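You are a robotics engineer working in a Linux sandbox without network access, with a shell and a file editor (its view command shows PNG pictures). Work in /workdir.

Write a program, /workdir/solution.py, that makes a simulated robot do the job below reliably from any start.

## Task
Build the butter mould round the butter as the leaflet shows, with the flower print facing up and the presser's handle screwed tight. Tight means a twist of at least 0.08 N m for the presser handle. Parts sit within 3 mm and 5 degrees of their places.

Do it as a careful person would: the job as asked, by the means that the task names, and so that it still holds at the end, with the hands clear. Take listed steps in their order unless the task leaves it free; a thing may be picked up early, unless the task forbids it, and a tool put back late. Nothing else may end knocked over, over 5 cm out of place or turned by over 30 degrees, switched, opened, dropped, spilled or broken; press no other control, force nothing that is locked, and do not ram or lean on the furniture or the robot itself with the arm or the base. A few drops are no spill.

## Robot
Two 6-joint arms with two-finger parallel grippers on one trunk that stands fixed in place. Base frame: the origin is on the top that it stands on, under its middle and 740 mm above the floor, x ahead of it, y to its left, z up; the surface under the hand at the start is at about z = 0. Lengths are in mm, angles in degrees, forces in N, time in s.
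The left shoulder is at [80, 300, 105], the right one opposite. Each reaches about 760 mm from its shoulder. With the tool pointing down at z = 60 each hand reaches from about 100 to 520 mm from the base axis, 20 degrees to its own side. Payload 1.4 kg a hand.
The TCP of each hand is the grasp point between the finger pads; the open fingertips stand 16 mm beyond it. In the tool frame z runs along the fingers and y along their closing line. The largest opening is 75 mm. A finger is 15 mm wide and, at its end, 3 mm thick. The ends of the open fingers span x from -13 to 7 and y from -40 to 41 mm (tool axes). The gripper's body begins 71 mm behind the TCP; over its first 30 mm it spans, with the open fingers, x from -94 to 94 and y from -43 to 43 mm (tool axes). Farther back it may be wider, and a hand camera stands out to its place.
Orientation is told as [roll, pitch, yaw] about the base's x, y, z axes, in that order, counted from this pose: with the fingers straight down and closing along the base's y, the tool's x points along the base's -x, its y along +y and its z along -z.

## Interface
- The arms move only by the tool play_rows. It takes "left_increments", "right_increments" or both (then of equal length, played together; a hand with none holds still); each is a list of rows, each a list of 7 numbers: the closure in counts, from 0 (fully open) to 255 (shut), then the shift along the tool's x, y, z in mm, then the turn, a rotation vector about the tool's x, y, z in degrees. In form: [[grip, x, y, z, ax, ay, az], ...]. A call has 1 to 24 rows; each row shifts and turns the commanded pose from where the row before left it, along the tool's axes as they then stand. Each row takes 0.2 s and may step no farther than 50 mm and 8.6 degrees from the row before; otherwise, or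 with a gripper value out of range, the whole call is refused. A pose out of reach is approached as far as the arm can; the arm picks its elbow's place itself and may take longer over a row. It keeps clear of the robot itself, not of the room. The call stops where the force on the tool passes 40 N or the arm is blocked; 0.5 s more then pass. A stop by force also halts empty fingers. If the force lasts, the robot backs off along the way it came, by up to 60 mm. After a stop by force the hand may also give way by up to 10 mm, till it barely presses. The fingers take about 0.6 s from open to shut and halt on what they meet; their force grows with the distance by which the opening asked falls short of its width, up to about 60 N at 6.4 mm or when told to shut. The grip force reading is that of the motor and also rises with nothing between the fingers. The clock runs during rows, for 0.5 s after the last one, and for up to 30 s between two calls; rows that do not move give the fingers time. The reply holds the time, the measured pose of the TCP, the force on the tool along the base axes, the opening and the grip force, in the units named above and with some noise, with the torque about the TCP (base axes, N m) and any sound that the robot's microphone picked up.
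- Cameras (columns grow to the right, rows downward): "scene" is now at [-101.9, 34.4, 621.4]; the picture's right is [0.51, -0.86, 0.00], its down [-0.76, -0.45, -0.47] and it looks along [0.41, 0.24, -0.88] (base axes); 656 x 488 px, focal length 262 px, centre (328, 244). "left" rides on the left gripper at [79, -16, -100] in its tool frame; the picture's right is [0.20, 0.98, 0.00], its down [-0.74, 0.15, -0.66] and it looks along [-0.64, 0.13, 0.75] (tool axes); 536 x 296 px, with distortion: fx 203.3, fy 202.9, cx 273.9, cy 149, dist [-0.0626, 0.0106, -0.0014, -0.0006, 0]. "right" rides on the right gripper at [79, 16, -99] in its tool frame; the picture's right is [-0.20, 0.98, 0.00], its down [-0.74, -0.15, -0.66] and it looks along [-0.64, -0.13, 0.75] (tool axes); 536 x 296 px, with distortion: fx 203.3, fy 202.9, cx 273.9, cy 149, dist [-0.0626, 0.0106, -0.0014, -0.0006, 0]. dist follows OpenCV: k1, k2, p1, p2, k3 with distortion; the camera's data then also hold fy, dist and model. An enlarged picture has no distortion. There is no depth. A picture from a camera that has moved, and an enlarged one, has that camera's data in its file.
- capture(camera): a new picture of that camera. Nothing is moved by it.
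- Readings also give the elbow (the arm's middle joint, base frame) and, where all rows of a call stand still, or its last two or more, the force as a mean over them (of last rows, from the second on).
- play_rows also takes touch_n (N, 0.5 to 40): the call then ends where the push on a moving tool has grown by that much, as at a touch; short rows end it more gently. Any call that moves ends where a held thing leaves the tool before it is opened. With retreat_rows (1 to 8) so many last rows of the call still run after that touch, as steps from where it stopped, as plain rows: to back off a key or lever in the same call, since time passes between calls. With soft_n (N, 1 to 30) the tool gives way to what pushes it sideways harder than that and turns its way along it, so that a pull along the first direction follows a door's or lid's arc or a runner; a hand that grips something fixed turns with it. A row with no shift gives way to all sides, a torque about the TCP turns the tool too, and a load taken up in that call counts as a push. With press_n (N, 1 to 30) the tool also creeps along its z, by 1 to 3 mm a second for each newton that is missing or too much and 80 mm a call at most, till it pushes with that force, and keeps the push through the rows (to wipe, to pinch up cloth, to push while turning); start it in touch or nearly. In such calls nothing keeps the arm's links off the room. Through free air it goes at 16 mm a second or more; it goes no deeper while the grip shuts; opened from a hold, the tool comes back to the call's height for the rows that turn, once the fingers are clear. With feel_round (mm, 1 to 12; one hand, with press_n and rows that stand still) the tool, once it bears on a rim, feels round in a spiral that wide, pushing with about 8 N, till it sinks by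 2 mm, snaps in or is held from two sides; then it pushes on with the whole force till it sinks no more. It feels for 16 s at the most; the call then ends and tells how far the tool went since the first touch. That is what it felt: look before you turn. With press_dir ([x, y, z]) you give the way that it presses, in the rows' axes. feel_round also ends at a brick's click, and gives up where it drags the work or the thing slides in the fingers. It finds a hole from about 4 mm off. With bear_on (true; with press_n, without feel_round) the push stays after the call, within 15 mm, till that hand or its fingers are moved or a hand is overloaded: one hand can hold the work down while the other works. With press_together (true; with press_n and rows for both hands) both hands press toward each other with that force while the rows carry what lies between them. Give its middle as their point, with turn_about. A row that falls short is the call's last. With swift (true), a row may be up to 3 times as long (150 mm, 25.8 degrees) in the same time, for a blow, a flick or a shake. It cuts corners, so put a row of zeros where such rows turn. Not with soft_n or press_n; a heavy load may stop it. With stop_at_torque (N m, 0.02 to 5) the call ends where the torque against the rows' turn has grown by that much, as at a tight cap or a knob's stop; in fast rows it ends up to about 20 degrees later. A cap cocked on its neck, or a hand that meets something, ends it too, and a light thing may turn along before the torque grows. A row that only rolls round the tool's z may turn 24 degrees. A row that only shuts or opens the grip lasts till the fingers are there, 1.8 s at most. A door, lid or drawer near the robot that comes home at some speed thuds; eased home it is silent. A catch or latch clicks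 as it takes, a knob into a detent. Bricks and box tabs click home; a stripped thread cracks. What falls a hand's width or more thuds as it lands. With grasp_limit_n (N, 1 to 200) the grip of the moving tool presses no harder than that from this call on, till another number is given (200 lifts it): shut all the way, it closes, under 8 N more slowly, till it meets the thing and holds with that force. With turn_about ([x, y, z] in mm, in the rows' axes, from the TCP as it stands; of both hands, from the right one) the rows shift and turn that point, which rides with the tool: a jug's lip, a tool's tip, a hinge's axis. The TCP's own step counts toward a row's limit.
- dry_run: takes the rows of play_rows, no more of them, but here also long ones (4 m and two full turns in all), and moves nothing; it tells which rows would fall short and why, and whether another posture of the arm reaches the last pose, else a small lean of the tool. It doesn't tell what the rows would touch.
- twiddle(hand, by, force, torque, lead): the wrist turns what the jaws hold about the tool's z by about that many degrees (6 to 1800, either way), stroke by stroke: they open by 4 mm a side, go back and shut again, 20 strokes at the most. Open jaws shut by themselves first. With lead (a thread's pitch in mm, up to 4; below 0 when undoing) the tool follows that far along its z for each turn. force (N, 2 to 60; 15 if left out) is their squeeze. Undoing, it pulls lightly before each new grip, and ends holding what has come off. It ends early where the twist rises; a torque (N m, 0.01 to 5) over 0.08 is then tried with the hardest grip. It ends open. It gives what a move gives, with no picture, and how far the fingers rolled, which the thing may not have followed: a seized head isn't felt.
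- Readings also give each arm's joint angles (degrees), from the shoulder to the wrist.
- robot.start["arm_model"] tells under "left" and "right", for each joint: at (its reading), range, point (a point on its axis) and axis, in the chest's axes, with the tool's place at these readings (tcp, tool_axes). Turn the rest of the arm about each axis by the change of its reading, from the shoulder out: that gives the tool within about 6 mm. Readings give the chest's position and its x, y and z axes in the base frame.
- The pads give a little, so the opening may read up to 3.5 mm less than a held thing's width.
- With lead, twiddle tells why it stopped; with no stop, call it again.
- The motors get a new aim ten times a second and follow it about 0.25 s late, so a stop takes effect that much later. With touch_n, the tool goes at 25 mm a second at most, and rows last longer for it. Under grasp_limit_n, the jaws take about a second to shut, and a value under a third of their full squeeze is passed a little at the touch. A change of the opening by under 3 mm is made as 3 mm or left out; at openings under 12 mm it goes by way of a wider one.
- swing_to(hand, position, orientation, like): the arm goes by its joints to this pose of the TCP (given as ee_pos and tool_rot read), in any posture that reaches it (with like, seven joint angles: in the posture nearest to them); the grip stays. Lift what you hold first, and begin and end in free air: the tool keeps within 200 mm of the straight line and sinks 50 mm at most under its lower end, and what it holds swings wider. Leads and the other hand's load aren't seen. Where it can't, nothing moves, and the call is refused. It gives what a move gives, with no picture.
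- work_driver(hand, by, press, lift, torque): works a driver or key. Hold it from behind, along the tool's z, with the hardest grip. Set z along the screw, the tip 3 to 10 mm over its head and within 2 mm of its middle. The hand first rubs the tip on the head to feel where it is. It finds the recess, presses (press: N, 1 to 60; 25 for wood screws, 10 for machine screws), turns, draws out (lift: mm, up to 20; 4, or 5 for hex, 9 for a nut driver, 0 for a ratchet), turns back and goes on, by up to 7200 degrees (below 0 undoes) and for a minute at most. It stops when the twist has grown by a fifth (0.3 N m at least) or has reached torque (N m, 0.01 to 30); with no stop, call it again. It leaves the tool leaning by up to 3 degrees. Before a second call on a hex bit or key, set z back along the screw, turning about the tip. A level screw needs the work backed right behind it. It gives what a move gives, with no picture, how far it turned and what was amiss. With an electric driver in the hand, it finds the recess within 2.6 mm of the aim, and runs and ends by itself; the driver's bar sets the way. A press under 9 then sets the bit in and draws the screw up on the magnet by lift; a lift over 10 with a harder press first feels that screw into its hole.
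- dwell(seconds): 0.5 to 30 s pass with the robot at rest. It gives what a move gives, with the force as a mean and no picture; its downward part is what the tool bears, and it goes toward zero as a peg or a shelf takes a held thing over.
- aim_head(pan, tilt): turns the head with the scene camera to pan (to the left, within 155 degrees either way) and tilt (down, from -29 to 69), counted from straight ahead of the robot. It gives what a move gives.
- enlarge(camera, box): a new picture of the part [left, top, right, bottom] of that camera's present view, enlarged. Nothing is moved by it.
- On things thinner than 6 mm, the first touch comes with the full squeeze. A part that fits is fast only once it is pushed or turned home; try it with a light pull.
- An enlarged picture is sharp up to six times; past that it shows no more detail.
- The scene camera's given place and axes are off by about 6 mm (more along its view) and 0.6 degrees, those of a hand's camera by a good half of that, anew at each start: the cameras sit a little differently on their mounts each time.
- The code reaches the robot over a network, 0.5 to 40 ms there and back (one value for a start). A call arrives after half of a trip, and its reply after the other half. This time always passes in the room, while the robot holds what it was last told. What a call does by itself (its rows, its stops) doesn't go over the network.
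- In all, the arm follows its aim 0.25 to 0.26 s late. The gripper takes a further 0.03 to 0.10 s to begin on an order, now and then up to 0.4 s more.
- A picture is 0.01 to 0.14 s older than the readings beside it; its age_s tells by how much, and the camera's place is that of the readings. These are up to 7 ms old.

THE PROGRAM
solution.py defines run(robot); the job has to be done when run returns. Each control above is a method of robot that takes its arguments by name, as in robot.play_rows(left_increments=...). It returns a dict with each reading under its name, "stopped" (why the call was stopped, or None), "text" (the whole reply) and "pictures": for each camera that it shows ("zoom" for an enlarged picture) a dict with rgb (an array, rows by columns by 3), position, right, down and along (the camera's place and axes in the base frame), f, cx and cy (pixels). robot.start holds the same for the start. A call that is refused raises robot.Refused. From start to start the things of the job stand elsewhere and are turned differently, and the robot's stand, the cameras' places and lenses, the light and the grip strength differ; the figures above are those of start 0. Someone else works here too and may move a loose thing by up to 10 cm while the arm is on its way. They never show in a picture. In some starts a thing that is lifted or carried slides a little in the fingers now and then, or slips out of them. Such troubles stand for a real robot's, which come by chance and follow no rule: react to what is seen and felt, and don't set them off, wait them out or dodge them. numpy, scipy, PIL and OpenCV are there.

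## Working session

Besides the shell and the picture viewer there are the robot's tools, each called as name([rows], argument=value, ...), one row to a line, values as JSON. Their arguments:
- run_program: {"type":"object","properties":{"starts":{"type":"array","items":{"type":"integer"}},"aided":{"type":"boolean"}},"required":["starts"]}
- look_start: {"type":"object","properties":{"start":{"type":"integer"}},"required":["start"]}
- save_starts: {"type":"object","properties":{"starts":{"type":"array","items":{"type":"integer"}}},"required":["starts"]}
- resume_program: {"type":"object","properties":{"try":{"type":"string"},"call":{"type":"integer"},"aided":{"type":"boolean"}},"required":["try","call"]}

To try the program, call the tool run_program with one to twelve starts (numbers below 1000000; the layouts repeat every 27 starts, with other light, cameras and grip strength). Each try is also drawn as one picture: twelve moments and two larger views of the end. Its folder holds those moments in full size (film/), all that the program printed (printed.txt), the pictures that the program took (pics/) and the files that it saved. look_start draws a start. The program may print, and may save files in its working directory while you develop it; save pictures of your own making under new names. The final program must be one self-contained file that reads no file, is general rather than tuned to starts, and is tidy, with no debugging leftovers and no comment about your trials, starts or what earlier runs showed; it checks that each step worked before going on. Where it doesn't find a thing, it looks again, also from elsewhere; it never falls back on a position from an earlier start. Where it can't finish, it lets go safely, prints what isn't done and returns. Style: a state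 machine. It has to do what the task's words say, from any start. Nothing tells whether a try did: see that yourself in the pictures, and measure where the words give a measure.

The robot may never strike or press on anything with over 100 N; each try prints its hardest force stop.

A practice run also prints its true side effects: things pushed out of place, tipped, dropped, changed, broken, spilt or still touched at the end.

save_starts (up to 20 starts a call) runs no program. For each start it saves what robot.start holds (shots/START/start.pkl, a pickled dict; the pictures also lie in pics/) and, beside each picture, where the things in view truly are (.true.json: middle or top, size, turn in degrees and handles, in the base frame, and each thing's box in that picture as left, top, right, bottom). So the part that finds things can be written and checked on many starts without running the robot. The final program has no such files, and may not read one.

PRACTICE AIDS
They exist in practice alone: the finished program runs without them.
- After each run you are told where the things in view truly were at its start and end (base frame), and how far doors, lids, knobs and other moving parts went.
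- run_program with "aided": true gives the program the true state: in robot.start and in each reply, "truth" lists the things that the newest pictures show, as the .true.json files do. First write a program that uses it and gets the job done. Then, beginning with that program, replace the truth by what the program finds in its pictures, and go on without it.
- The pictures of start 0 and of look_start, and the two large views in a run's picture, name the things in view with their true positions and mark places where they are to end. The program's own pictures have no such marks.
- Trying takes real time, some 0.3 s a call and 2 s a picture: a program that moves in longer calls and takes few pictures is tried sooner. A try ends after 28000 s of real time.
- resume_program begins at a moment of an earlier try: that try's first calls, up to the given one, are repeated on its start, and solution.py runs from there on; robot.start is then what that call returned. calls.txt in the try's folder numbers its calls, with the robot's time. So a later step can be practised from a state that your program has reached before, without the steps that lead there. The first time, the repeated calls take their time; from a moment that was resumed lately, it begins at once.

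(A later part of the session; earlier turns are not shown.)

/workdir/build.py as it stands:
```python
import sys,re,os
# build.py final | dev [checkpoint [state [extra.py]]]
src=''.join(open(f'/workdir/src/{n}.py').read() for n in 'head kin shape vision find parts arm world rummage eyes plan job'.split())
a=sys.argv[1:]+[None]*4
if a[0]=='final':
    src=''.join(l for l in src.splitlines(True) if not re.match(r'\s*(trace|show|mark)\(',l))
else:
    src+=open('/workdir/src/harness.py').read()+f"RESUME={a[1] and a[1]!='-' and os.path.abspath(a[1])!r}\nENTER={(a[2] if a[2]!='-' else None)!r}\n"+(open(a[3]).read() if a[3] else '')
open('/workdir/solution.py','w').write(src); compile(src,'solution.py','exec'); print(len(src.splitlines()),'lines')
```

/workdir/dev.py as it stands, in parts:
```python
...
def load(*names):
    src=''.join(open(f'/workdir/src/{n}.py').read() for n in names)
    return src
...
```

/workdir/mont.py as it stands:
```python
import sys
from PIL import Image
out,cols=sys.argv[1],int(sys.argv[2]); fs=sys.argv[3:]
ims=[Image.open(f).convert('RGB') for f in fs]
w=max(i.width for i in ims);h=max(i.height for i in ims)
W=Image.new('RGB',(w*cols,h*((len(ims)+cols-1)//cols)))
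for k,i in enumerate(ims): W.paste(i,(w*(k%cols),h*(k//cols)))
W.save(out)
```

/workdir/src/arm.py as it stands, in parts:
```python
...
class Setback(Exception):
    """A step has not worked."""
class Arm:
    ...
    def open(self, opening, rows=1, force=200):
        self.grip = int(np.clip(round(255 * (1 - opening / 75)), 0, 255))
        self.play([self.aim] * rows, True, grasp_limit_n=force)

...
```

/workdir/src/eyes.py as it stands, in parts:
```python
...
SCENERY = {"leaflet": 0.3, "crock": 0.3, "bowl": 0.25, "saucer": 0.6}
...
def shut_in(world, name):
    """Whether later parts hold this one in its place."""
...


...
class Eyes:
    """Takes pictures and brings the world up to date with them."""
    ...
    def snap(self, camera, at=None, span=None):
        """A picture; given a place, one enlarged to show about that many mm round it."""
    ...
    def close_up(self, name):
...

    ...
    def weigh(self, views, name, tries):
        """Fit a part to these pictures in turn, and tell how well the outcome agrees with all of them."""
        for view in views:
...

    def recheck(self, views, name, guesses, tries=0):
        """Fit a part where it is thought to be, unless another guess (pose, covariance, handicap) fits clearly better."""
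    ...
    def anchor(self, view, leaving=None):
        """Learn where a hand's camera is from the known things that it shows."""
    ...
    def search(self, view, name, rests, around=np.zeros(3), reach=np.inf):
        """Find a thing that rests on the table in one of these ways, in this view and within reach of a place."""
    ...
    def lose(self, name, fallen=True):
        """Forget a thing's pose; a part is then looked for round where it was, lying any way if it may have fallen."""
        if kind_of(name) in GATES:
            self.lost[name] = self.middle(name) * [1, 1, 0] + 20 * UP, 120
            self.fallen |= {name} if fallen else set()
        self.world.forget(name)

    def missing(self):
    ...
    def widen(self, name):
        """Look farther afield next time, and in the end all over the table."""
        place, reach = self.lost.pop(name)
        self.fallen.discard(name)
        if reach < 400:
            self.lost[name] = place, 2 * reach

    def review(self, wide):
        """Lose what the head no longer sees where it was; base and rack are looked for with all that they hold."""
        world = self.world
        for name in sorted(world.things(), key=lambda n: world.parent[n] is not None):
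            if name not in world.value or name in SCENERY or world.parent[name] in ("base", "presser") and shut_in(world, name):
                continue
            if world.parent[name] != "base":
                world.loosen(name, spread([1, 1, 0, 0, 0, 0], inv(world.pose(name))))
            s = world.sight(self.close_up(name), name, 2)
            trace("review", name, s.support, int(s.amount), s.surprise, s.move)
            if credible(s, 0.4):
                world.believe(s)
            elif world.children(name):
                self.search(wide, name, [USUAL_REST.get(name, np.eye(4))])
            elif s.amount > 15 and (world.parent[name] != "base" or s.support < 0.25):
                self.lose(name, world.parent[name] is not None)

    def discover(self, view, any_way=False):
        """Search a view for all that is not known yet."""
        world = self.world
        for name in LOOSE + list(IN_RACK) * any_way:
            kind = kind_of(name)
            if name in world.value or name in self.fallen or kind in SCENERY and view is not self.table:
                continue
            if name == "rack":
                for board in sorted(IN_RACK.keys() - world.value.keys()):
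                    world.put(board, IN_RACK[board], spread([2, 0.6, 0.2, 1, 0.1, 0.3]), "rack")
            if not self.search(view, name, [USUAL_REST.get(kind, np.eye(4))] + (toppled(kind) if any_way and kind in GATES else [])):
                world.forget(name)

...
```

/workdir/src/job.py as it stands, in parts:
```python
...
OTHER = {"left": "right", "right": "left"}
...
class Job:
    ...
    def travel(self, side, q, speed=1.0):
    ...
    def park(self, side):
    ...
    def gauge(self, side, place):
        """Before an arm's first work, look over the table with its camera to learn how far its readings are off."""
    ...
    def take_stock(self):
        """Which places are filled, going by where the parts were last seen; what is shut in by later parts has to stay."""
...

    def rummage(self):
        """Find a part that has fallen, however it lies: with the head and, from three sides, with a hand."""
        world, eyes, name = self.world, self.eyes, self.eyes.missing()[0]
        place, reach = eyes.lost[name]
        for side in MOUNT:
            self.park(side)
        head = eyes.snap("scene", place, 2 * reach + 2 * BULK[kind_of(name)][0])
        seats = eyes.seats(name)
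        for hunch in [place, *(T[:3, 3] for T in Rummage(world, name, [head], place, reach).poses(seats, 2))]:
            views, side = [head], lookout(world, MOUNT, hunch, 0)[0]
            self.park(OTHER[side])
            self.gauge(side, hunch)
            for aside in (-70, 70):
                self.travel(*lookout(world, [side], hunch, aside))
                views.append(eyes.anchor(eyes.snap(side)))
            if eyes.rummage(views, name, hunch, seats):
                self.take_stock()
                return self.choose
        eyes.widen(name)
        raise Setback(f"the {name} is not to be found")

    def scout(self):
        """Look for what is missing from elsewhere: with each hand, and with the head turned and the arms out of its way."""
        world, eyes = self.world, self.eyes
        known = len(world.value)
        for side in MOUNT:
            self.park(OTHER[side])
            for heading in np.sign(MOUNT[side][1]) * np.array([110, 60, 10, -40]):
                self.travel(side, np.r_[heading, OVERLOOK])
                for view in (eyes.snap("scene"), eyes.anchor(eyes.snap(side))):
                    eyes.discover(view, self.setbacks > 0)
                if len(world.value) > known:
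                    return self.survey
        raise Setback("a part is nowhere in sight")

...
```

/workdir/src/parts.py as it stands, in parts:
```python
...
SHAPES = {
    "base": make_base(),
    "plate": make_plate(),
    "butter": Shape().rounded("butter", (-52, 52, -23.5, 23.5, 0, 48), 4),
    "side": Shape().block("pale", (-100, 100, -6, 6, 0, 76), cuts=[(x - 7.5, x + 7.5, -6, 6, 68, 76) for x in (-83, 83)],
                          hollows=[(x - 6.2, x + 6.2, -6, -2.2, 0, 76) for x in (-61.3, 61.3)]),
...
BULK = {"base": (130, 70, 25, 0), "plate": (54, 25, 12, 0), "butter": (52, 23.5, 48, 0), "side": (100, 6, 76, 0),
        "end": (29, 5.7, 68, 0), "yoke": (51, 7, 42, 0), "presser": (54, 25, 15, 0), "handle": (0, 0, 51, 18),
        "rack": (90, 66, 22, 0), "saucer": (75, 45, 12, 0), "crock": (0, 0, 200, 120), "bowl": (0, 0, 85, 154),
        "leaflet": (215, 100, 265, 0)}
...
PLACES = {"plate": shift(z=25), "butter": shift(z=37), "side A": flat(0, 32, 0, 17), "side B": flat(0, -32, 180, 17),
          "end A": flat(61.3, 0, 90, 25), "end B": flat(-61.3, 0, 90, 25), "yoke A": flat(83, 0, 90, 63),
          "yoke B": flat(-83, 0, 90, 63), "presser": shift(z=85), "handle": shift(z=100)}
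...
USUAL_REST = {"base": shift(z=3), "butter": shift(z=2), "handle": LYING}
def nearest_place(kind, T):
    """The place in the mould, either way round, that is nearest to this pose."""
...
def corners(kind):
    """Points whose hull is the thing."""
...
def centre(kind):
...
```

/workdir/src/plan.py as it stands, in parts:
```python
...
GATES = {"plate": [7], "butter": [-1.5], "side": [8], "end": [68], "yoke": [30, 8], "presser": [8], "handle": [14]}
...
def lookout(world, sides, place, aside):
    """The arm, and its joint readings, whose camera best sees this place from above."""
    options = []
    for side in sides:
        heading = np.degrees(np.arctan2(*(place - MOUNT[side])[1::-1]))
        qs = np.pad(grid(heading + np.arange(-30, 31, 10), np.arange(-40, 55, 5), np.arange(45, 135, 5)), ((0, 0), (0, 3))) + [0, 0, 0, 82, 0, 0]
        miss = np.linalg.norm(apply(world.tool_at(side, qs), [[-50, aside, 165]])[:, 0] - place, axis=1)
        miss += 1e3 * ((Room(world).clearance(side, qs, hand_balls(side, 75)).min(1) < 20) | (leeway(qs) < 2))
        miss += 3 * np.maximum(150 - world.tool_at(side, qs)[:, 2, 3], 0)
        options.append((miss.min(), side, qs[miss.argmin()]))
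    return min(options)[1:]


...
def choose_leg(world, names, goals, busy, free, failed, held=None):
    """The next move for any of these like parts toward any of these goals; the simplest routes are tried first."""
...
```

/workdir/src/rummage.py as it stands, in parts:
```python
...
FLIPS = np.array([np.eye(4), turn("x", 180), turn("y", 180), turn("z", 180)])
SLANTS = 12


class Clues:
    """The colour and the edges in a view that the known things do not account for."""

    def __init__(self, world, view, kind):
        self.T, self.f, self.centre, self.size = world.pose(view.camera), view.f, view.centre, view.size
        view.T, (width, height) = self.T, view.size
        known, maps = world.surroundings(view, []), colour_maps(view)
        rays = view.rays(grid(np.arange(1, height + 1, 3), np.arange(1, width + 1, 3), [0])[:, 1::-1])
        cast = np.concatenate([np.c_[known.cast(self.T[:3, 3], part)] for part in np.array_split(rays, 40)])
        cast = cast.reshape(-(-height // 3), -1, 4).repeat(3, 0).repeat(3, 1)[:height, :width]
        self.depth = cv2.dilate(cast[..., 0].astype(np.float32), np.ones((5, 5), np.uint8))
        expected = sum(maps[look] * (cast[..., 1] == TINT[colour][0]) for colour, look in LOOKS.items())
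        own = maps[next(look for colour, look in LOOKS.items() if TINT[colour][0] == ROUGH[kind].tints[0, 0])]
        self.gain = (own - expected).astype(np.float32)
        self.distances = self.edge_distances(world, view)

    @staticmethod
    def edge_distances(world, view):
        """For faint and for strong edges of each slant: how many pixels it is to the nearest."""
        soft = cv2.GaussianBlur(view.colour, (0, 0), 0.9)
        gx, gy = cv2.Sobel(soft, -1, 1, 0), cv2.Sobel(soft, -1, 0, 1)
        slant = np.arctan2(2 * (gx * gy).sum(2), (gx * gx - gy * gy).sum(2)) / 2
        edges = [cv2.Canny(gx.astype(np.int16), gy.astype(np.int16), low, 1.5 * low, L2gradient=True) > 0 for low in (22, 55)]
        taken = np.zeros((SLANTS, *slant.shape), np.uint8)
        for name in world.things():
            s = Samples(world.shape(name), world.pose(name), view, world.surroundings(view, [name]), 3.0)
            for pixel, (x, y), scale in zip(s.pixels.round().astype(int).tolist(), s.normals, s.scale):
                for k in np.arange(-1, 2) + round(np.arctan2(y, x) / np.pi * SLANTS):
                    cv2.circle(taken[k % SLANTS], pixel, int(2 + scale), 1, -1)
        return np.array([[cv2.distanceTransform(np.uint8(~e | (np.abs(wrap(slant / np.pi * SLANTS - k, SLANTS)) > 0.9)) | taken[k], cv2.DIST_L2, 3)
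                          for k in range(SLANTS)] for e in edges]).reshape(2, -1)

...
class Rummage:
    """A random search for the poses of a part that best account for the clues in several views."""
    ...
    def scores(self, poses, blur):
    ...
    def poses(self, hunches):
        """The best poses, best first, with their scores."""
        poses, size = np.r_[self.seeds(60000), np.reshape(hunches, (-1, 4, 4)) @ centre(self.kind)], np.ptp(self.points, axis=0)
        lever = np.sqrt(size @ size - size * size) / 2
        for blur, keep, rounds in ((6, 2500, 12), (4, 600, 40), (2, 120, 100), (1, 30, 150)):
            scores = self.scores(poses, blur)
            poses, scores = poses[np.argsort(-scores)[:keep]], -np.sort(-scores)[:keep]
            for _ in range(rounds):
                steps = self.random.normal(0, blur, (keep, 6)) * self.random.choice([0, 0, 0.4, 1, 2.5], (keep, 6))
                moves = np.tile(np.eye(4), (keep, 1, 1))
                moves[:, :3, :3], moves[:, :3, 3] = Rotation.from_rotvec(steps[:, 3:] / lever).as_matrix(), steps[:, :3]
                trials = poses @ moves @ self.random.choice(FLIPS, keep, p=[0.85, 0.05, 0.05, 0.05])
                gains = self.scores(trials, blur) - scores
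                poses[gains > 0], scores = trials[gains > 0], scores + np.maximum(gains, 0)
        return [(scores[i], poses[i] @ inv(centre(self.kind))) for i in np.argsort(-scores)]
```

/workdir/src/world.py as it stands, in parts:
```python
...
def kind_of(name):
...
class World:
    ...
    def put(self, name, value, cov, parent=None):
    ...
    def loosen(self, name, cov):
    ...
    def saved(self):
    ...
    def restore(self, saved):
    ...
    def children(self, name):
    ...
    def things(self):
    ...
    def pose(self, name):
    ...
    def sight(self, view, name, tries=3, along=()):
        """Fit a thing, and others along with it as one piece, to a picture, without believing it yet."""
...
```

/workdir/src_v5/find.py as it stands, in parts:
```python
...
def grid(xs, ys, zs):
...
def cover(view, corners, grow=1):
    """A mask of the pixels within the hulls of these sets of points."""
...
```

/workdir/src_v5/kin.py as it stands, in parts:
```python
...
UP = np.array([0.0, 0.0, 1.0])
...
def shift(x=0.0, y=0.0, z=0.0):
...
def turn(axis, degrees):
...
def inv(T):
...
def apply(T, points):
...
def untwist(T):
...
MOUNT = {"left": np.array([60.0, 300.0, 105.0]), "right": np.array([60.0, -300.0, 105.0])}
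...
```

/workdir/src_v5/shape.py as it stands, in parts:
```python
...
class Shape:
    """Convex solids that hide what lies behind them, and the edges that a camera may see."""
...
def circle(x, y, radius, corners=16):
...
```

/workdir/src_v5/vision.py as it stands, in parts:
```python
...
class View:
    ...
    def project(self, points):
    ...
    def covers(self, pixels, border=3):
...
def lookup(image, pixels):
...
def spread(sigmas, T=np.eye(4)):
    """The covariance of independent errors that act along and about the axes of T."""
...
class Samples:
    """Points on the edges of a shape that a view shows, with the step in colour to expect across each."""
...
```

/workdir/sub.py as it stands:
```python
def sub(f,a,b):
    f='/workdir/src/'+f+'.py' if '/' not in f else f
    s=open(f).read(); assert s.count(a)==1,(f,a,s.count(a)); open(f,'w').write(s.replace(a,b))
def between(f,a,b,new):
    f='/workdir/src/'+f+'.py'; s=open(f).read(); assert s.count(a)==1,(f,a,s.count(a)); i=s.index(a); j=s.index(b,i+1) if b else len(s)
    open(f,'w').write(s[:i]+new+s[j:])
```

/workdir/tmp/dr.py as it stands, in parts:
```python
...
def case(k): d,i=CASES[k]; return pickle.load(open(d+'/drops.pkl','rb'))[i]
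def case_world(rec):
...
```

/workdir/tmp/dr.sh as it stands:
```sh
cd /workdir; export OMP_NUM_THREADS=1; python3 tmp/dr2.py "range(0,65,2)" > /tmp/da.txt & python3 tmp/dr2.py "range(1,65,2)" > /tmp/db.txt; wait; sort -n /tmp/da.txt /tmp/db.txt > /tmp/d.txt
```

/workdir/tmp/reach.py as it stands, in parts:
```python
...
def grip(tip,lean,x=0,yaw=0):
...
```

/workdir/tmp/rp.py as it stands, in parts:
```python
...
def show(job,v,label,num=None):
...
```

```bash
cd /workdir && bash tmp/dr.sh; cut -d' ' -f1-6 /tmp/d.txt | paste - - - - - | sed 's/\t/ | /g'
```

```text
0 ha 0.80 e10 n30 d32 | 1 pl 1.09 e8 n30 d43 | 2 bu 1.08 e10 n28 d29 | 3 yo 1.23 e3 n29 d12 | 4 ha 0.73 e7 n27 d147
5 pl 1.31 e8 n29 d22 | 6 bu 1.06 e8 n30 d21 | 7 si 0.83 e16 n12 d26 | 8 ha 0.84 e3 n30 d79 | 9 pl 1.36 e3 n30 d33
10 bu 1.05 e5 n28 d11 | 11 ha 0.62 e3 n30 d98 | 12 bu 1.13 e4 n30 d29 | 13 si 1.32 e6 n29 d36 | 14 ha 0.85 e4 n30 d99
15 pl 1.36 e3 n30 d44 | 16 bu 1.08 e2 n30 d34 | 17 si 0.93 e3 n18 d3 | 18 ha 0.86 e9 n30 d15 | 19 pl 1.05 e6 n26 d52
20 bu 1.14 e5 n30 d41 | 21 ha 0.86 e2 n30 d118 | 22 pl 1.32 e3 n28 d42 | 23 bu 1.03 e1 n30 d71 | 24 si 0.87 e17 n17 d28
25 ha 0.62 e6 n25 d42 | 26 pl 0.92 e6 n29 d15 | 27 bu 1.06 e3 n30 d40 | 28 yo 0.73 e7 n30 d41 | 29 pr 1.20 e18 n25 d61
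30 yo 1.15 e4 n27 d149 | 31 en 0.80 e6 n29 d53 | 32 en 0.81 e72 n14 d8 | 33 yo 1.25 e5 n25 d110 | 34 pr 1.32 e4 n30 d36
35 yo 0.72 e7 n21 d36 | 36 en 1.16 e6 n27 d42 | 37 si 0.99 e6 n13 d28 | 38 yo 1.09 e9 n30 d68 | 39 pr 1.31 e14 n30 d6
40 yo 1.16 e8 n29 d26 | 41 en 0.82 e7 n13 d5 | 42 en 0.76 e7 n19 d89 | 43 yo 0.83 e6 n26 d32 | 44 pr 1.26 e15 n30 d48
45 en 0.93 e6 n26 d91 | 46 en 0.86 e7 n28 d101 | 47 yo 1.13 e3 n29 d38 | 48 pr 1.36 e14 n27 d41 | 49 yo 1.11 e5 n23 d57
50 en 1.27 e3 n28 d69 | 51 en 1.34 e112 n30 d71 | 52 yo 1.07 e2 n30 d97 | 53 pr 1.16 e14 n30 d47 | 54 yo 1.19 e6 n30 d64
55 en 0.63 e6 n30 d46 | 56 yo 1.22 e4 n23 d61 | 57 pr 1.33 e2 n30 d41 | 58 en 0.47 e4 n18 d12 | 59 en 0.79 e63 n7 d59
60 yo 1.00 e5 n30 d39 | 61 pr 1.30 e4 n30 d47 | 62 yo 0.93 e4 n30 d86 | 63 en 0.93 e4 n29 d80 | 64 en 1.31 e4 n30 d32
```

```bash
cd /workdir; python3 mont.py tmp/a.png 2 /tmp/dr/{7,24,32,59,37,55,58,43}.png
```

```text
(no output)
```

View /workdir/tmp/a.png

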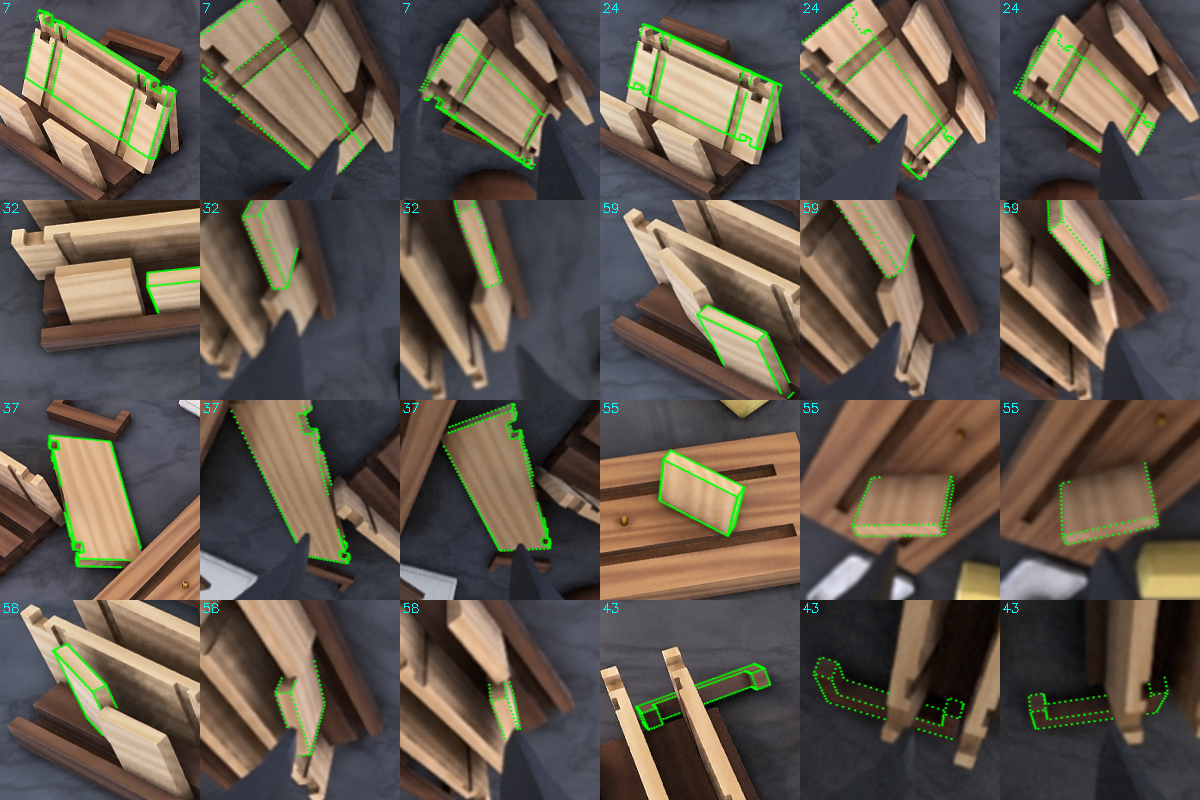

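```bash
cd /workdir && python3 - <<'E'
from sub import *
between('eyes','    def review(self','    def discover(self','''    def refit(self, view, name):
        """Whether a thing is still where it was; a board may have been jolted, so that it leans."""
        world, T = self.world, self.world.value[name]
        guesses = [(T, spread([3, 0.7, 0.3, 6, 0.3, 0.5]), 0.04)] if kind_of(name) in ("side", "end") else []
        if world.parent[name] is None:
            world.loosen(name, spread([1, 1, 0, 0, 0, 0], inv(T)))
        return self.recheck([view], name, guesses, 2)

    def unfastened(self):
        """The things that may have moved, base and rack before what they hold."""
        world = self.world
        names = [n for n in world.things() if n not in SCENERY and not (world.parent[n] in ("base", "presser") and shut_in(world, n))]
        return sorted(names, key=lambda n: world.parent[n] is not None)

    def review(self, wide):
        """Lose what the head no longer sees where it was; base and rack are looked for with all that they hold."""
        world = self.world
        for name in self.unfastened():
            if self.refit(self.close_up(name), name):
                continue
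            trace("review: gone", name)
            if world.children(name):
                self.search(wide, name, [USUAL_REST.get(name, np.eye(4))])
            else:
                self.lose(name, world.parent[name] is not None)

    def clues(self, view, name):
        """What a view tells of a lost part, once the boards that it may have jolted are fitted anew."""
        self.anchor(view)
        for other in self.unfastened():
            if kind_of(other) in ("side", "end") and view.covers(view.project(self.middle(other))):
                self.refit(view, other)
        return Clues(self.world, view, kind_of(name))

    def lay(self, name, T):
        """Suppose a part at this pose: in the mould if it is in or over one of its places there, level if it nearly is."""
        world, kind = self.world, kind_of(name)
        parent = "presser" if kind == "handle" else "base"
        if parent in world.value:
            own = inv(world.pose("base")) @ T
            x, y, z, *turns = untwist(inv(nearest_place(kind, own)) @ own)
            if np.hypot(x, y) < 8 and -5 < z < max(GATES[kind][0], 5) and np.linalg.norm(turns) < 20:
                return world.put(name, inv(world.pose(parent)) @ T, spread([2] * 6, centre(kind)), parent)
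        world.put(name, T, spread([2.5] * 6, centre(kind)))

    def adopt(self, views, name, poses):
        """Believe the one of these poses, either way round, that close views bear out best; tells whether it is good enough."""
        world, kind, outcomes, tried = self.world, kind_of(name), [], []
        before, middle = world.saved(), centre(kind_of(name))
        for T in poses:
            if len(tried) > 2 or any(np.linalg.norm((T @ middle - U @ middle)[:3, 3]) < 4 for U in tried):
                continue
            tried.append(T)
            for flipped in T @ middle @ FLIPS @ inv(middle):
                world.restore(before)
                self.lay(name, flipped)
                agreement = self.weigh(views, name, 1)
                sightings = [world.sight(view, name, 0) for view in views]
                outcomes.append((sum((s.support - 0.4) * s.amount for s in sightings), agreement, world.saved()))
        _, agreement, best = max(outcomes, key=lambda outcome: outcome[0])
        world.restore(best if agreement > 0.42 else before)
        trace("adopt", name, agreement, np.array([o[0] for o in outcomes]).round())
        if agreement > 0.42:
            self.lay(name, self.right_way_up(views[-1], name))
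            self.weigh(views, name, 0)
        return agreement > 0.42

    def right_way_up(self, view, name):
        """Among the poses in which a part has the same outline, the most upright; the print plate's flower tells its top."""
        kind, middle = kind_of(name), centre(kind_of(name))
        alike = turn("x", np.arange(0, 360, 90)) if kind == "butter" else FLIPS[:2 if kind in ("end", "plate") else 1]
        T = max(self.world.pose(name) @ middle @ alike @ inv(middle), key=lambda U: U[2, 2])
        if kind == "plate":
            facing = T if apply(inv(T), view.T[:3, 3])[2] > 6 else T @ middle @ FLIPS[1] @ inv(middle)
            light = lookup(view.colour, view.project(apply(facing, grid(range(-30, 31), range(-12, 13), [12])))[None])[..., 0]
            trace("flower", np.percentile(light, 10) / np.percentile(light, 75))
            return facing if np.percentile(light, 10) < 0.8 * np.percentile(light, 75) else facing @ middle @ FLIPS[1] @ inv(middle)
        return T

''')
between('job','    def rummage(self','    def scout(self','''    def rummage(self):
        """Find a part that has fallen, however it lies: with the head and, from two sides, with a hand."""
        world, eyes, name = self.world, self.eyes, self.eyes.missing()[0]
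        (place, reach), span = eyes.lost[name], 2 * BULK[kind_of(name)][0]
        eyes.widen(name)
        for side in MOUNT:
            self.park(side)
        clues, hunch = [eyes.clues(eyes.snap("scene", place, 2 * reach + span), name)], place
        seats = [world.pose("base") @ T for goal, T in PLACES.items() if kind_of(goal) == kind_of(name) and "base" in world.value]
        for look in range(3):
            poses = Rummage(world, kind_of(name), clues, hunch, 90 if look else reach).poses(seats)
            hunch, before = (poses[0] @ centre(kind_of(name)))[:3, 3], hunch
            trace("RUMMAGE", name, look, hunch)
            if look and np.linalg.norm(hunch - before) < 60 * look:
                break
            side, clues = lookout(world, MOUNT, hunch, 0)[0], clues[:1]
            self.park(OTHER[side])
            self.gauge(side, hunch)
            self.arms[side].open(75)
            for aside in (-70, 70):
                self.travel(*lookout(world, [side], hunch, aside))
                clues.append(eyes.clues(eyes.snap(side), name))
        views = [eyes.snap(side), eyes.snap(side, hunch, span + 70)]
        found = eyes.adopt(views, name, poses)
        show(self, views[1], "rummage")
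        if not found:
            raise Setback(f"the {name} is not to be found")
        self.take_stock()
        return self.choose

''')
sub('rummage','''        """The best poses, best first, with their scores."""''','''        """The best poses, best first, from random ones and these hunches."""''')
sub('rummage','return [(scores[i], poses[i] @ inv(centre(self.kind))) for i in np.argsort(-scores)]','return poses[np.argsort(-scores)] @ inv(centre(self.kind))')
sub('plan','[[-50, aside, 165]]','[[-30, aside, 170]]')
sub('eyes','''        """Suppose a part at this pose: in the mould if it is in or over one of its places there, level if it nearly is."""''','''        """Suppose a part at this pose; it belongs to the mould if it is in, or on the way into, one of its places there."""''')
sub('eyes','''        place, reach = self.lost.pop(name)
        self.fallen.discard(name)
        if reach < 400:
            self.lost[name] = place, 2 * reach
''','''        place, reach = self.lost.pop(name)
        if reach < 400:
            self.lost[name] = place, 2 * reach
        else:
            self.fallen.discard(name)
''')
sub('eyes','''            self.fallen |= {name} if fallen else set()
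''','''            (self.fallen.add if fallen else self.fallen.discard)(name)
''')
sub('eyes','+ 20 * UP, 120','+ 20 * UP, 150')
E
cat > tmp/dr2.py <<'E'
__name__='y'; exec(open('/workdir/tmp/dr.py').read())
ks=eval(sys.argv[1]); os.makedirs('/tmp/dr',exist_ok=True); INFO={}
def trace(*a): INFO[a[0]]=a[1:]
for k in ks:
    c=case(k); name=c['name']; kind=kind_of(name); t0=time.time(); w=case_world(c['views'][-1])[0]; V=[case_world(r)[1] for r in c['views']]; INFO.clear()
    eyes=Eyes.__new__(Eyes); eyes.world=w; clues=[]
    for i in (0,1,3):
        for s in MOUNT: w.arms[s].q=c['views'][i]['q'][s]
        clues.append(eyes.clues(V[i],name))
        if i==0: h=(Rummage(w,kind,clues,c['place'],150).poses([])[0]@centre(kind))[:3,3]
    res=Rummage(w,kind,clues,h,90).poses([]); ok=eyes.adopt([V[3],V[4]],name,res); T=w.pose(name) if ok else res[0]
    off=np.mean([[(t[1:4]-eyes.middle(n))*[1,1,0] for t in c['known'] if t[0] in(n,'board '+n)][-1] for n in ('base','rack')],0)
    mid=apply(T,[0,0,14.5 if kind=='presser' else BULK[kind][2]/2]); e=np.linalg.norm(mid+off-c['truth'][1:4])
    print(k,kind[:2],'%.2f'%INFO['adopt'][1],'e%.0f'%e,'h%.0f'%np.linalg.norm(h-mid),'t%.0f'%np.degrees(np.arccos(np.clip(T[2,2],-1,1)))+('f%.2f'%INFO['flower'] if 'flower' in INFO else ''),flush=True)
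    ims=[]
    for v,cl in zip((V[0],V[1],V[3]),clues):
        v.T=cl.T; im=v.rgb.copy(); sm=Samples(SHAPES[kind],T,v,Shape(),3.0)
        p=v.project(np.array(c['truth'][1:4],float)); rr=int(v.f*(130 if kind=='side' else 85)/np.linalg.norm(v.T[:3,3]-mid))
        im=cv2.resize(cv2.getRectSubPix(im,(2*rr,2*rr),tuple(map(float,p))),(200,200),interpolation=cv2.INTER_CUBIC)
        for q in (sm.pixels-p)*100/rr+99.5: cv2.circle(im,tuple((q*16).round().astype(int).tolist()),8,(0,255,0),-1,cv2.LINE_AA,4)
        cv2.putText(im,f'{k}',(2,12),0,.42,(0,255,255),1); ims.append(im)
    cv2.imwrite(f'/tmp/dr/{k}.png',np.hstack(ims)[...,::-1])
    if ok: pickle.dump(dict(saved=w.saved(),slot=w.slot),open(f'tmp/dr_{k}.pkl','wb'))
E
bash tmp/dr.sh; cut -d' ' -f1-6 /tmp/d.txt | paste - - - - - | sed 's/\t/ | /g'
```

```text
0 ha 0.74 e4 h8 t81 | 1 pl 0.85 e4 h3 t0f0.47 | 2 bu 0.89 e3 h0 t0 | 3 yo 0.72 e4 h3 t88 | 5 pl 0.84 e1 h2 t0f0.45
7 si 0.79 e1 h5 t43 | 9 pl 0.83 e5 h1 t1f0.46 | 11 ha 0.46 e3 h1 t83 | 13 si 0.66 e0 h4 t64 | 15 pl 0.85 e2 h1 t1f0.46
17 si 0.83 e1 h1 t0 | 19 pl 0.72 e2 h2 t3f0.52 |  |  | Traceback (most recent call last):
  File "/workdir/tmp/dr2.py", line 12, in <module>
    off=np.mean([[(t[1:4]-eyes.middle(n))*[1,1,0] for t in c['known'] if t[0] in(n,'board '+n)][-1] for n in ('base','rack')],0)
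                 ~~~~~~~~~~~~~~~~~~~~~~~~~~~~~~~~~~~~~~~~~~~~~~~~~~~~~~~~~~~~~~~~~~~~~~~~~~~~~~^^^^
IndexError: list index out of range
Traceback (most recent call last):
  File "/workdir/tmp/dr2.py", line 12, in <module>
    off=np.mean([[(t[1:4]-eyes.middle(n))*[1,1,0] for t in c['known'] if t[0] in(n,'board '+n)][-1] for n in ('base','rack')],0)
                 ~~~~~~~~~~~~~~~~~~~~~~~~~~~~~~~~~~~~~~~~~~~~~~~~~~~~~~~~~~~~~~~~~~~~~~~~~~~~~~^^^^
IndexError: list index out of range
```

```bash
cd /workdir && python3 - <<'E'
from sub import *
sub('tmp/dr2.py',"off=np.mean([[(t[1:4]-eyes.middle(n))*[1,1,0] for t in c['known'] if t[0] in(n,'board '+n)][-1] for n in ('base','rack')],0)","off=np.mean([(t[1:4]-eyes.middle(n))*[1,1,0] for n in ('base','rack') for t in c['known'] if t[0] in(n,'board '+n)] or [0],0)")
E
bash tmp/dr.sh; cut -d' ' -f1-6 /tmp/d.txt | paste - - - - - | sed 's/\t/ | /g'
```

```text
0 ha 0.74 e4 h8 t81 | 1 pl 0.85 e4 h3 t0f0.47 | 2 bu 0.89 e3 h0 t0 | 3 yo 0.72 e4 h3 t88 | 4 ha 0.81 e5 h14 t83
5 pl 0.84 e1 h2 t0f0.45 | 6 bu 0.83 e2 h5 t1 | 7 si 0.79 e1 h5 t43 | 8 ha 0.68 e6 h2 t105 | 9 pl 0.83 e5 h1 t1f0.46
10 bu 0.76 e3 h2 t2 | 11 ha 0.46 e3 h1 t83 | 12 bu 0.87 e3 h3 t18 | 13 si 0.66 e0 h4 t64 | 14 ha 0.78 e2 h3 t83
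15 pl 0.85 e2 h1 t1f0.46 | 16 bu 0.89 e2 h1 t1 | 17 si 0.83 e1 h1 t0 | 18 ha 0.78 e5 h2 t1 | 19 pl 0.72 e2 h2 t3f0.52
20 bu 0.89 e4 h3 t0 | 21 ha 0.79 e5 h1 t82 | 22 pl 0.76 e2 h1 t0f0.44 | 23 bu 0.90 e4 h4 t1 | 24 si 0.76 e2 h6 t43
25 ha 0.71 e5 h5 t80 | 26 pl 0.63 e160 h22 t49f0.53 | 27 bu 0.83 e2 h1 t1 | 28 yo 0.65 e2 h2 t1 | 29 pr 0.73 e4 h9 t1
30 yo 0.69 e2 h1 t89 | 31 en 0.73 e3 h8 t1 | 32 en 0.69 e73 h70 t1 | 33 yo 0.78 e2 h4 t91 | 34 pr 0.84 e3 h8 t0
35 yo 0.78 e4 h7 t91 | 36 en 0.89 e2 h4 t60 | 37 si 0.76 e1 h92 t72 | 38 yo 0.69 e2 h3 t88 | 39 pr 0.87 e2 h8 t1
40 yo 0.67 e1 h103 t89 | 41 en 0.74 e2 h7 t15 | 42 en 0.66 e10 h15 t81 | 43 yo 0.62 e1 h0 t124 | 44 pr 0.75 e2 h6 t9
45 en 0.80 e2 h3 t65 | 46 en 0.80 e1 h0 t65 | 47 yo 0.73 e2 h2 t89 | 48 pr 0.81 e3 h6 t1 | 49 yo 0.73 e2 h2 t1
50 en 0.85 e2 h0 t89 | 51 en 0.89 e116 h2 t89 | 52 yo 0.57 e4 h3 t91 | 53 pr 0.61 e4 h8 t11 | 54 yo 0.66 e4 h3 t92
55 en 0.78 e2 h1 t90 | 56 yo 0.68 e2 h2 t89 | 57 pr 0.79 e4 h7 t0 | 58 en 0.80 e5 h23 t84 | 59 en 0.77 e64 h142 t1
60 yo 0.63 e2 h0 t0 | 61 pr 0.62 e2 h6 t16 | 62 yo 0.64 e1 h2 t1 | 63 en 0.61 e1 h10 t62 | 64 en 0.87 e2 h2 t89
```

```bash
cd /workdir && python3 - <<'E'
__name__='y'; exec(open('/workdir/tmp/dr.py').read())
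c=case(26); w,v=case_world(c['views'][0]); print(c['place'],c['truth']); w.slot=pickle.load(open('tmp/dr_26.pkl','rb'))['slot']; print(pickle.load(open('tmp/dr_26.pkl','rb'))['saved'][0]['plate'][:3,3], [(n,w.pose(n)[:2,3].round()) for n in w.things()])
cv2.imwrite('/tmp/dr/x.png',cv2.copyMakeBorder(cv2.resize(v.rgb,(269,200))[...,::-1],0,0,0,331,0))
E
python3 mont.py tmp/a.png 2 /tmp/dr/{26,x,42,58}.png
```

```text
[366.03 -70.94  20.  ] ('plate', 381, -69, 34, -128, 0)
[538.04 -19.32  41.58] [('leaflet', array([610., 108.])), ('crock', array([520., 460.])), ('bowl', array([ 270., -810.])), ('base', array([265., -78.])), ('end 1', array([248., 288.])), ('end 2', array([246., 194.])), ('side 1', array([339., 238.])), ('side 2', array([293., 239.])), ('rack', array([293., 239.])), ('butter', array([ 266., -323.])), ('saucer', array([ 412., -297.])), ('presser', array([ 340., -469.])), ('yoke 1', array([166., 218.]))]
```

View /workdir/tmp/a.png

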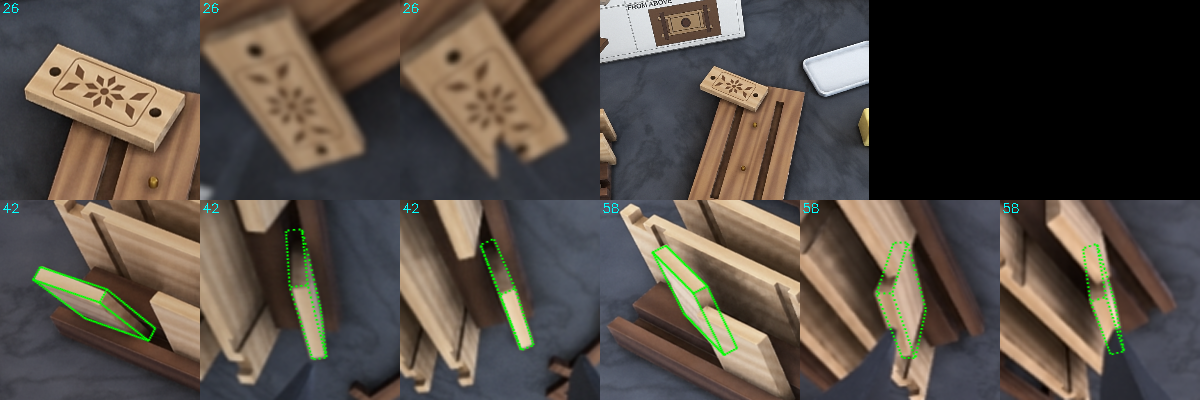

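```bash
cd /workdir && python3 - <<'E'
from sub import *
sub('rummage','SLANTS = 12\n','''SLANTS = 12


def lookalikes(kind):
    """The moves about a part's middle that leave its outline about the same."""
    return np.array([np.eye(4), *(shift(x, 0, z) @ turn("y", 90) for x in (-5, 5) for z in (-5, 5))]) if kind == "end" else FLIPS
''')
sub('rummage','''                trials = poses @ moves @ self.random.choice(FLIPS, keep, p=[0.85, 0.05, 0.05, 0.05])
''','''                flipping = self.random.random(keep) < 0.2
                moves[flipping] = self.random.choice(lookalikes(self.kind), flipping.sum())
                trials = poses @ moves
''')
sub('rummage','''        self.gain = (own - expected).astype(np.float32)
        self.distances = self.edge_distances(world, view)
''','''        printed = cover(view, [apply(world.pose(n), corners(n)) for n in world.things() if n == "leaflet"]) > 0
        self.gain = np.where(printed, own - 1, own - expected).astype(np.float32)
        self.distances = self.edge_distances(world, view, printed)
''')
sub('rummage','def edge_distances(world, view):','def edge_distances(world, view, printed):')
sub('rummage','taken = np.zeros((SLANTS, *slant.shape), np.uint8)','taken = np.tile(np.uint8(printed), (SLANTS, 1, 1))')
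sub('eyes','for flipped in T @ middle @ FLIPS @ inv(middle):','for flipped in T @ middle @ lookalikes(kind) @ inv(middle):')
E
bash tmp/dr.sh; awk '{e=substr($4,2)+0; if (e>5 || $3<0.55 || $1==42 || $1==58) print}' /tmp/d.txt
cat > tmp/dr3.py <<'E'
# routes for the fallen parts
__name__='y'; exec(open('/workdir/tmp/dr.py').read())
free=lambda p:(p[:,0]>60).all() and (np.abs(p[:,1])<600).all()
for k in eval(sys.argv[1]):
    c=case(k); name=c['name']; kind=kind_of(name); w=case_world(c['views'][-1])[0]; d=pickle.load(open(f'tmp/dr_{k}.pkl','rb')); w.slot=d['slot']; w.cov=d['saved'][2]; w.restore(d['saved'])
    goals={g:w.pose('base')@T for g,T in PLACES.items() if kind_of(g)==kind}; s=''; t0=time.time(); tilt=np.degrees(np.arccos(np.clip(w.pose(name)[2,2],-1,1)))
    for g,T in PLACES.items():
        if kind_of(g)==kind: break
        w.put(g.replace('A','1').replace('B','2'),T,np.eye(6),'base')
    for _ in range(5):
        leg=choose_leg(w,[name],goals,None,free,[])
        if leg is None: s+='NONE'; break
        G=leg.grip.T; tool=w.pose(name)@leg.spin@G
        s+='%s%.0f/%.0f'%(leg.side[0],leg.grip.width,np.degrees(np.arcsin(abs(tool[2,1]))))+('(%.0f)'%leg.cost if not s else '')
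        if leg.goal: break
        s+='>'; w.put(name,leg.place,np.eye(6))
    print(k,kind[:2],'t%.0f'%tilt,s,'%.0fs'%(time.time()-t0),flush=True)
E
export OMP_NUM_THREADS=1; python3 tmp/dr3.py "range(0,65,2)" > /tmp/da.txt & python3 tmp/dr3.py "range(1,65,2)" > /tmp/db.txt; wait; sort -n /tmp/da.txt /tmp/db.txt | grep -v ' t[0-3] [lr][0-9]*/[0-9](.) ' | paste - - - | sed 's/\t/ | /g'
```

```text
8 ha 0.68 e6 h3 t105
11 ha 0.47 e5 h2 t81
25 ha 0.71 e6 h4 t83
32 en 0.54 e77 h72 t6
42 en 0.62 e9 h2 t89
51 en 0.88 e116 h2 t89
58 en 0.80 e5 h19 t85
59 en 0.77 e63 h143 t1
0 ha t80 r36/3(6)>r36/0 2s | 3 yo t88 l20/2(9)>r14/0 3s | 4 ha t84 l36/1(5)>l36/0 2s
7 si t43 l10/0(14)>l10/0>l12/0 5s | 8 ha t105 r36/3(8)>l36/0>l36/0 4s | 11 ha t81 NONE 1s
12 bu t18 l47/13(1) 0s | 13 si t64 r12/64(14)>l12/0 2s | 14 ha t84 r36/6(10)>r36/0>r36/0 4s
19 pl t2 NONE 2s | 21 ha t82 r36/2(8)>l36/0 2s | 24 si t43 l10/0(14)>r10/0>l12/0 6s
25 ha t83 r36/1(5)>r36/0 1s | 30 yo t88 l20/2(7)>r14/0 3s | 32 en t6 r11/5(1) 1s
33 yo t91 NONE 1s | 35 yo t91 l20/1(7)>r14/0 3s | 36 en t60 l58/0(11)>r58/0>r11/0 12s
37 si t72 l10/0(8)>l12/0 2s | 38 yo t89 l20/1(7)>r14/0 3s | 40 yo t89 l20/1(8)>l14/0 3s
41 en t15 l11/15(1) 0s | 42 en t89 NONE 4s | 43 yo t124 NONE 1s
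44 pr t9 l50/6(1) 0s | 45 en t65 l58/1(12) 1s | 46 en t65 l58/1(11) 1s
47 yo t88 l20/2(7)>r14/0 3s | 50 en t89 l58/1(16)>r11/0 2s | 51 en t89 l58/0(16)>r11/0 2s
52 yo t91 l20/1(6)>l14/0 3s | 53 pr t11 r50/2(1) 0s | 54 yo t92 r20/2(7)>r14/0 3s
55 en t90 NONE 3s | 56 yo t90 l20/0(8)>l14/0 3s | 58 en t85 l11/1(2) 0s
61 pr t16 r50/15(1) 0s | 63 en t62 NONE 3s | 64 en t89 l58/0(10)>l58/0>l11/0 10s
```

```bash
cd /workdir && python3 - <<'E'
from sub import *
sub('eyes','for flipped in T @ middle @ lookalikes(kind) @ inv(middle):','for flipped in T @ middle @ FLIPS @ inv(middle):')
E
python3 tmp/dr2.py "[42,58,41,55,63,36]" | paste - - -
python3 build.py dev - - tmp/x.py; cat tmp/x.py; python3 -m pyflakes solution.py 2>/dev/null | head
```

```text
42 en 0.66 e7 h6 t81	58 en 0.80 e5 h19 t85	41 en 0.74 e1 h1 t15
55 en 0.78 e2 h1 t90	63 en 0.61 e1 h5 t62	36 en 0.89 e1 h1 t60
2503 lines
PATIENCE=4
```

```bash
cd /workdir && echo "PATIENCE=6" > tmp/x.py && python3 build.py dev - - tmp/x.py
```

```text
2503 lines
```

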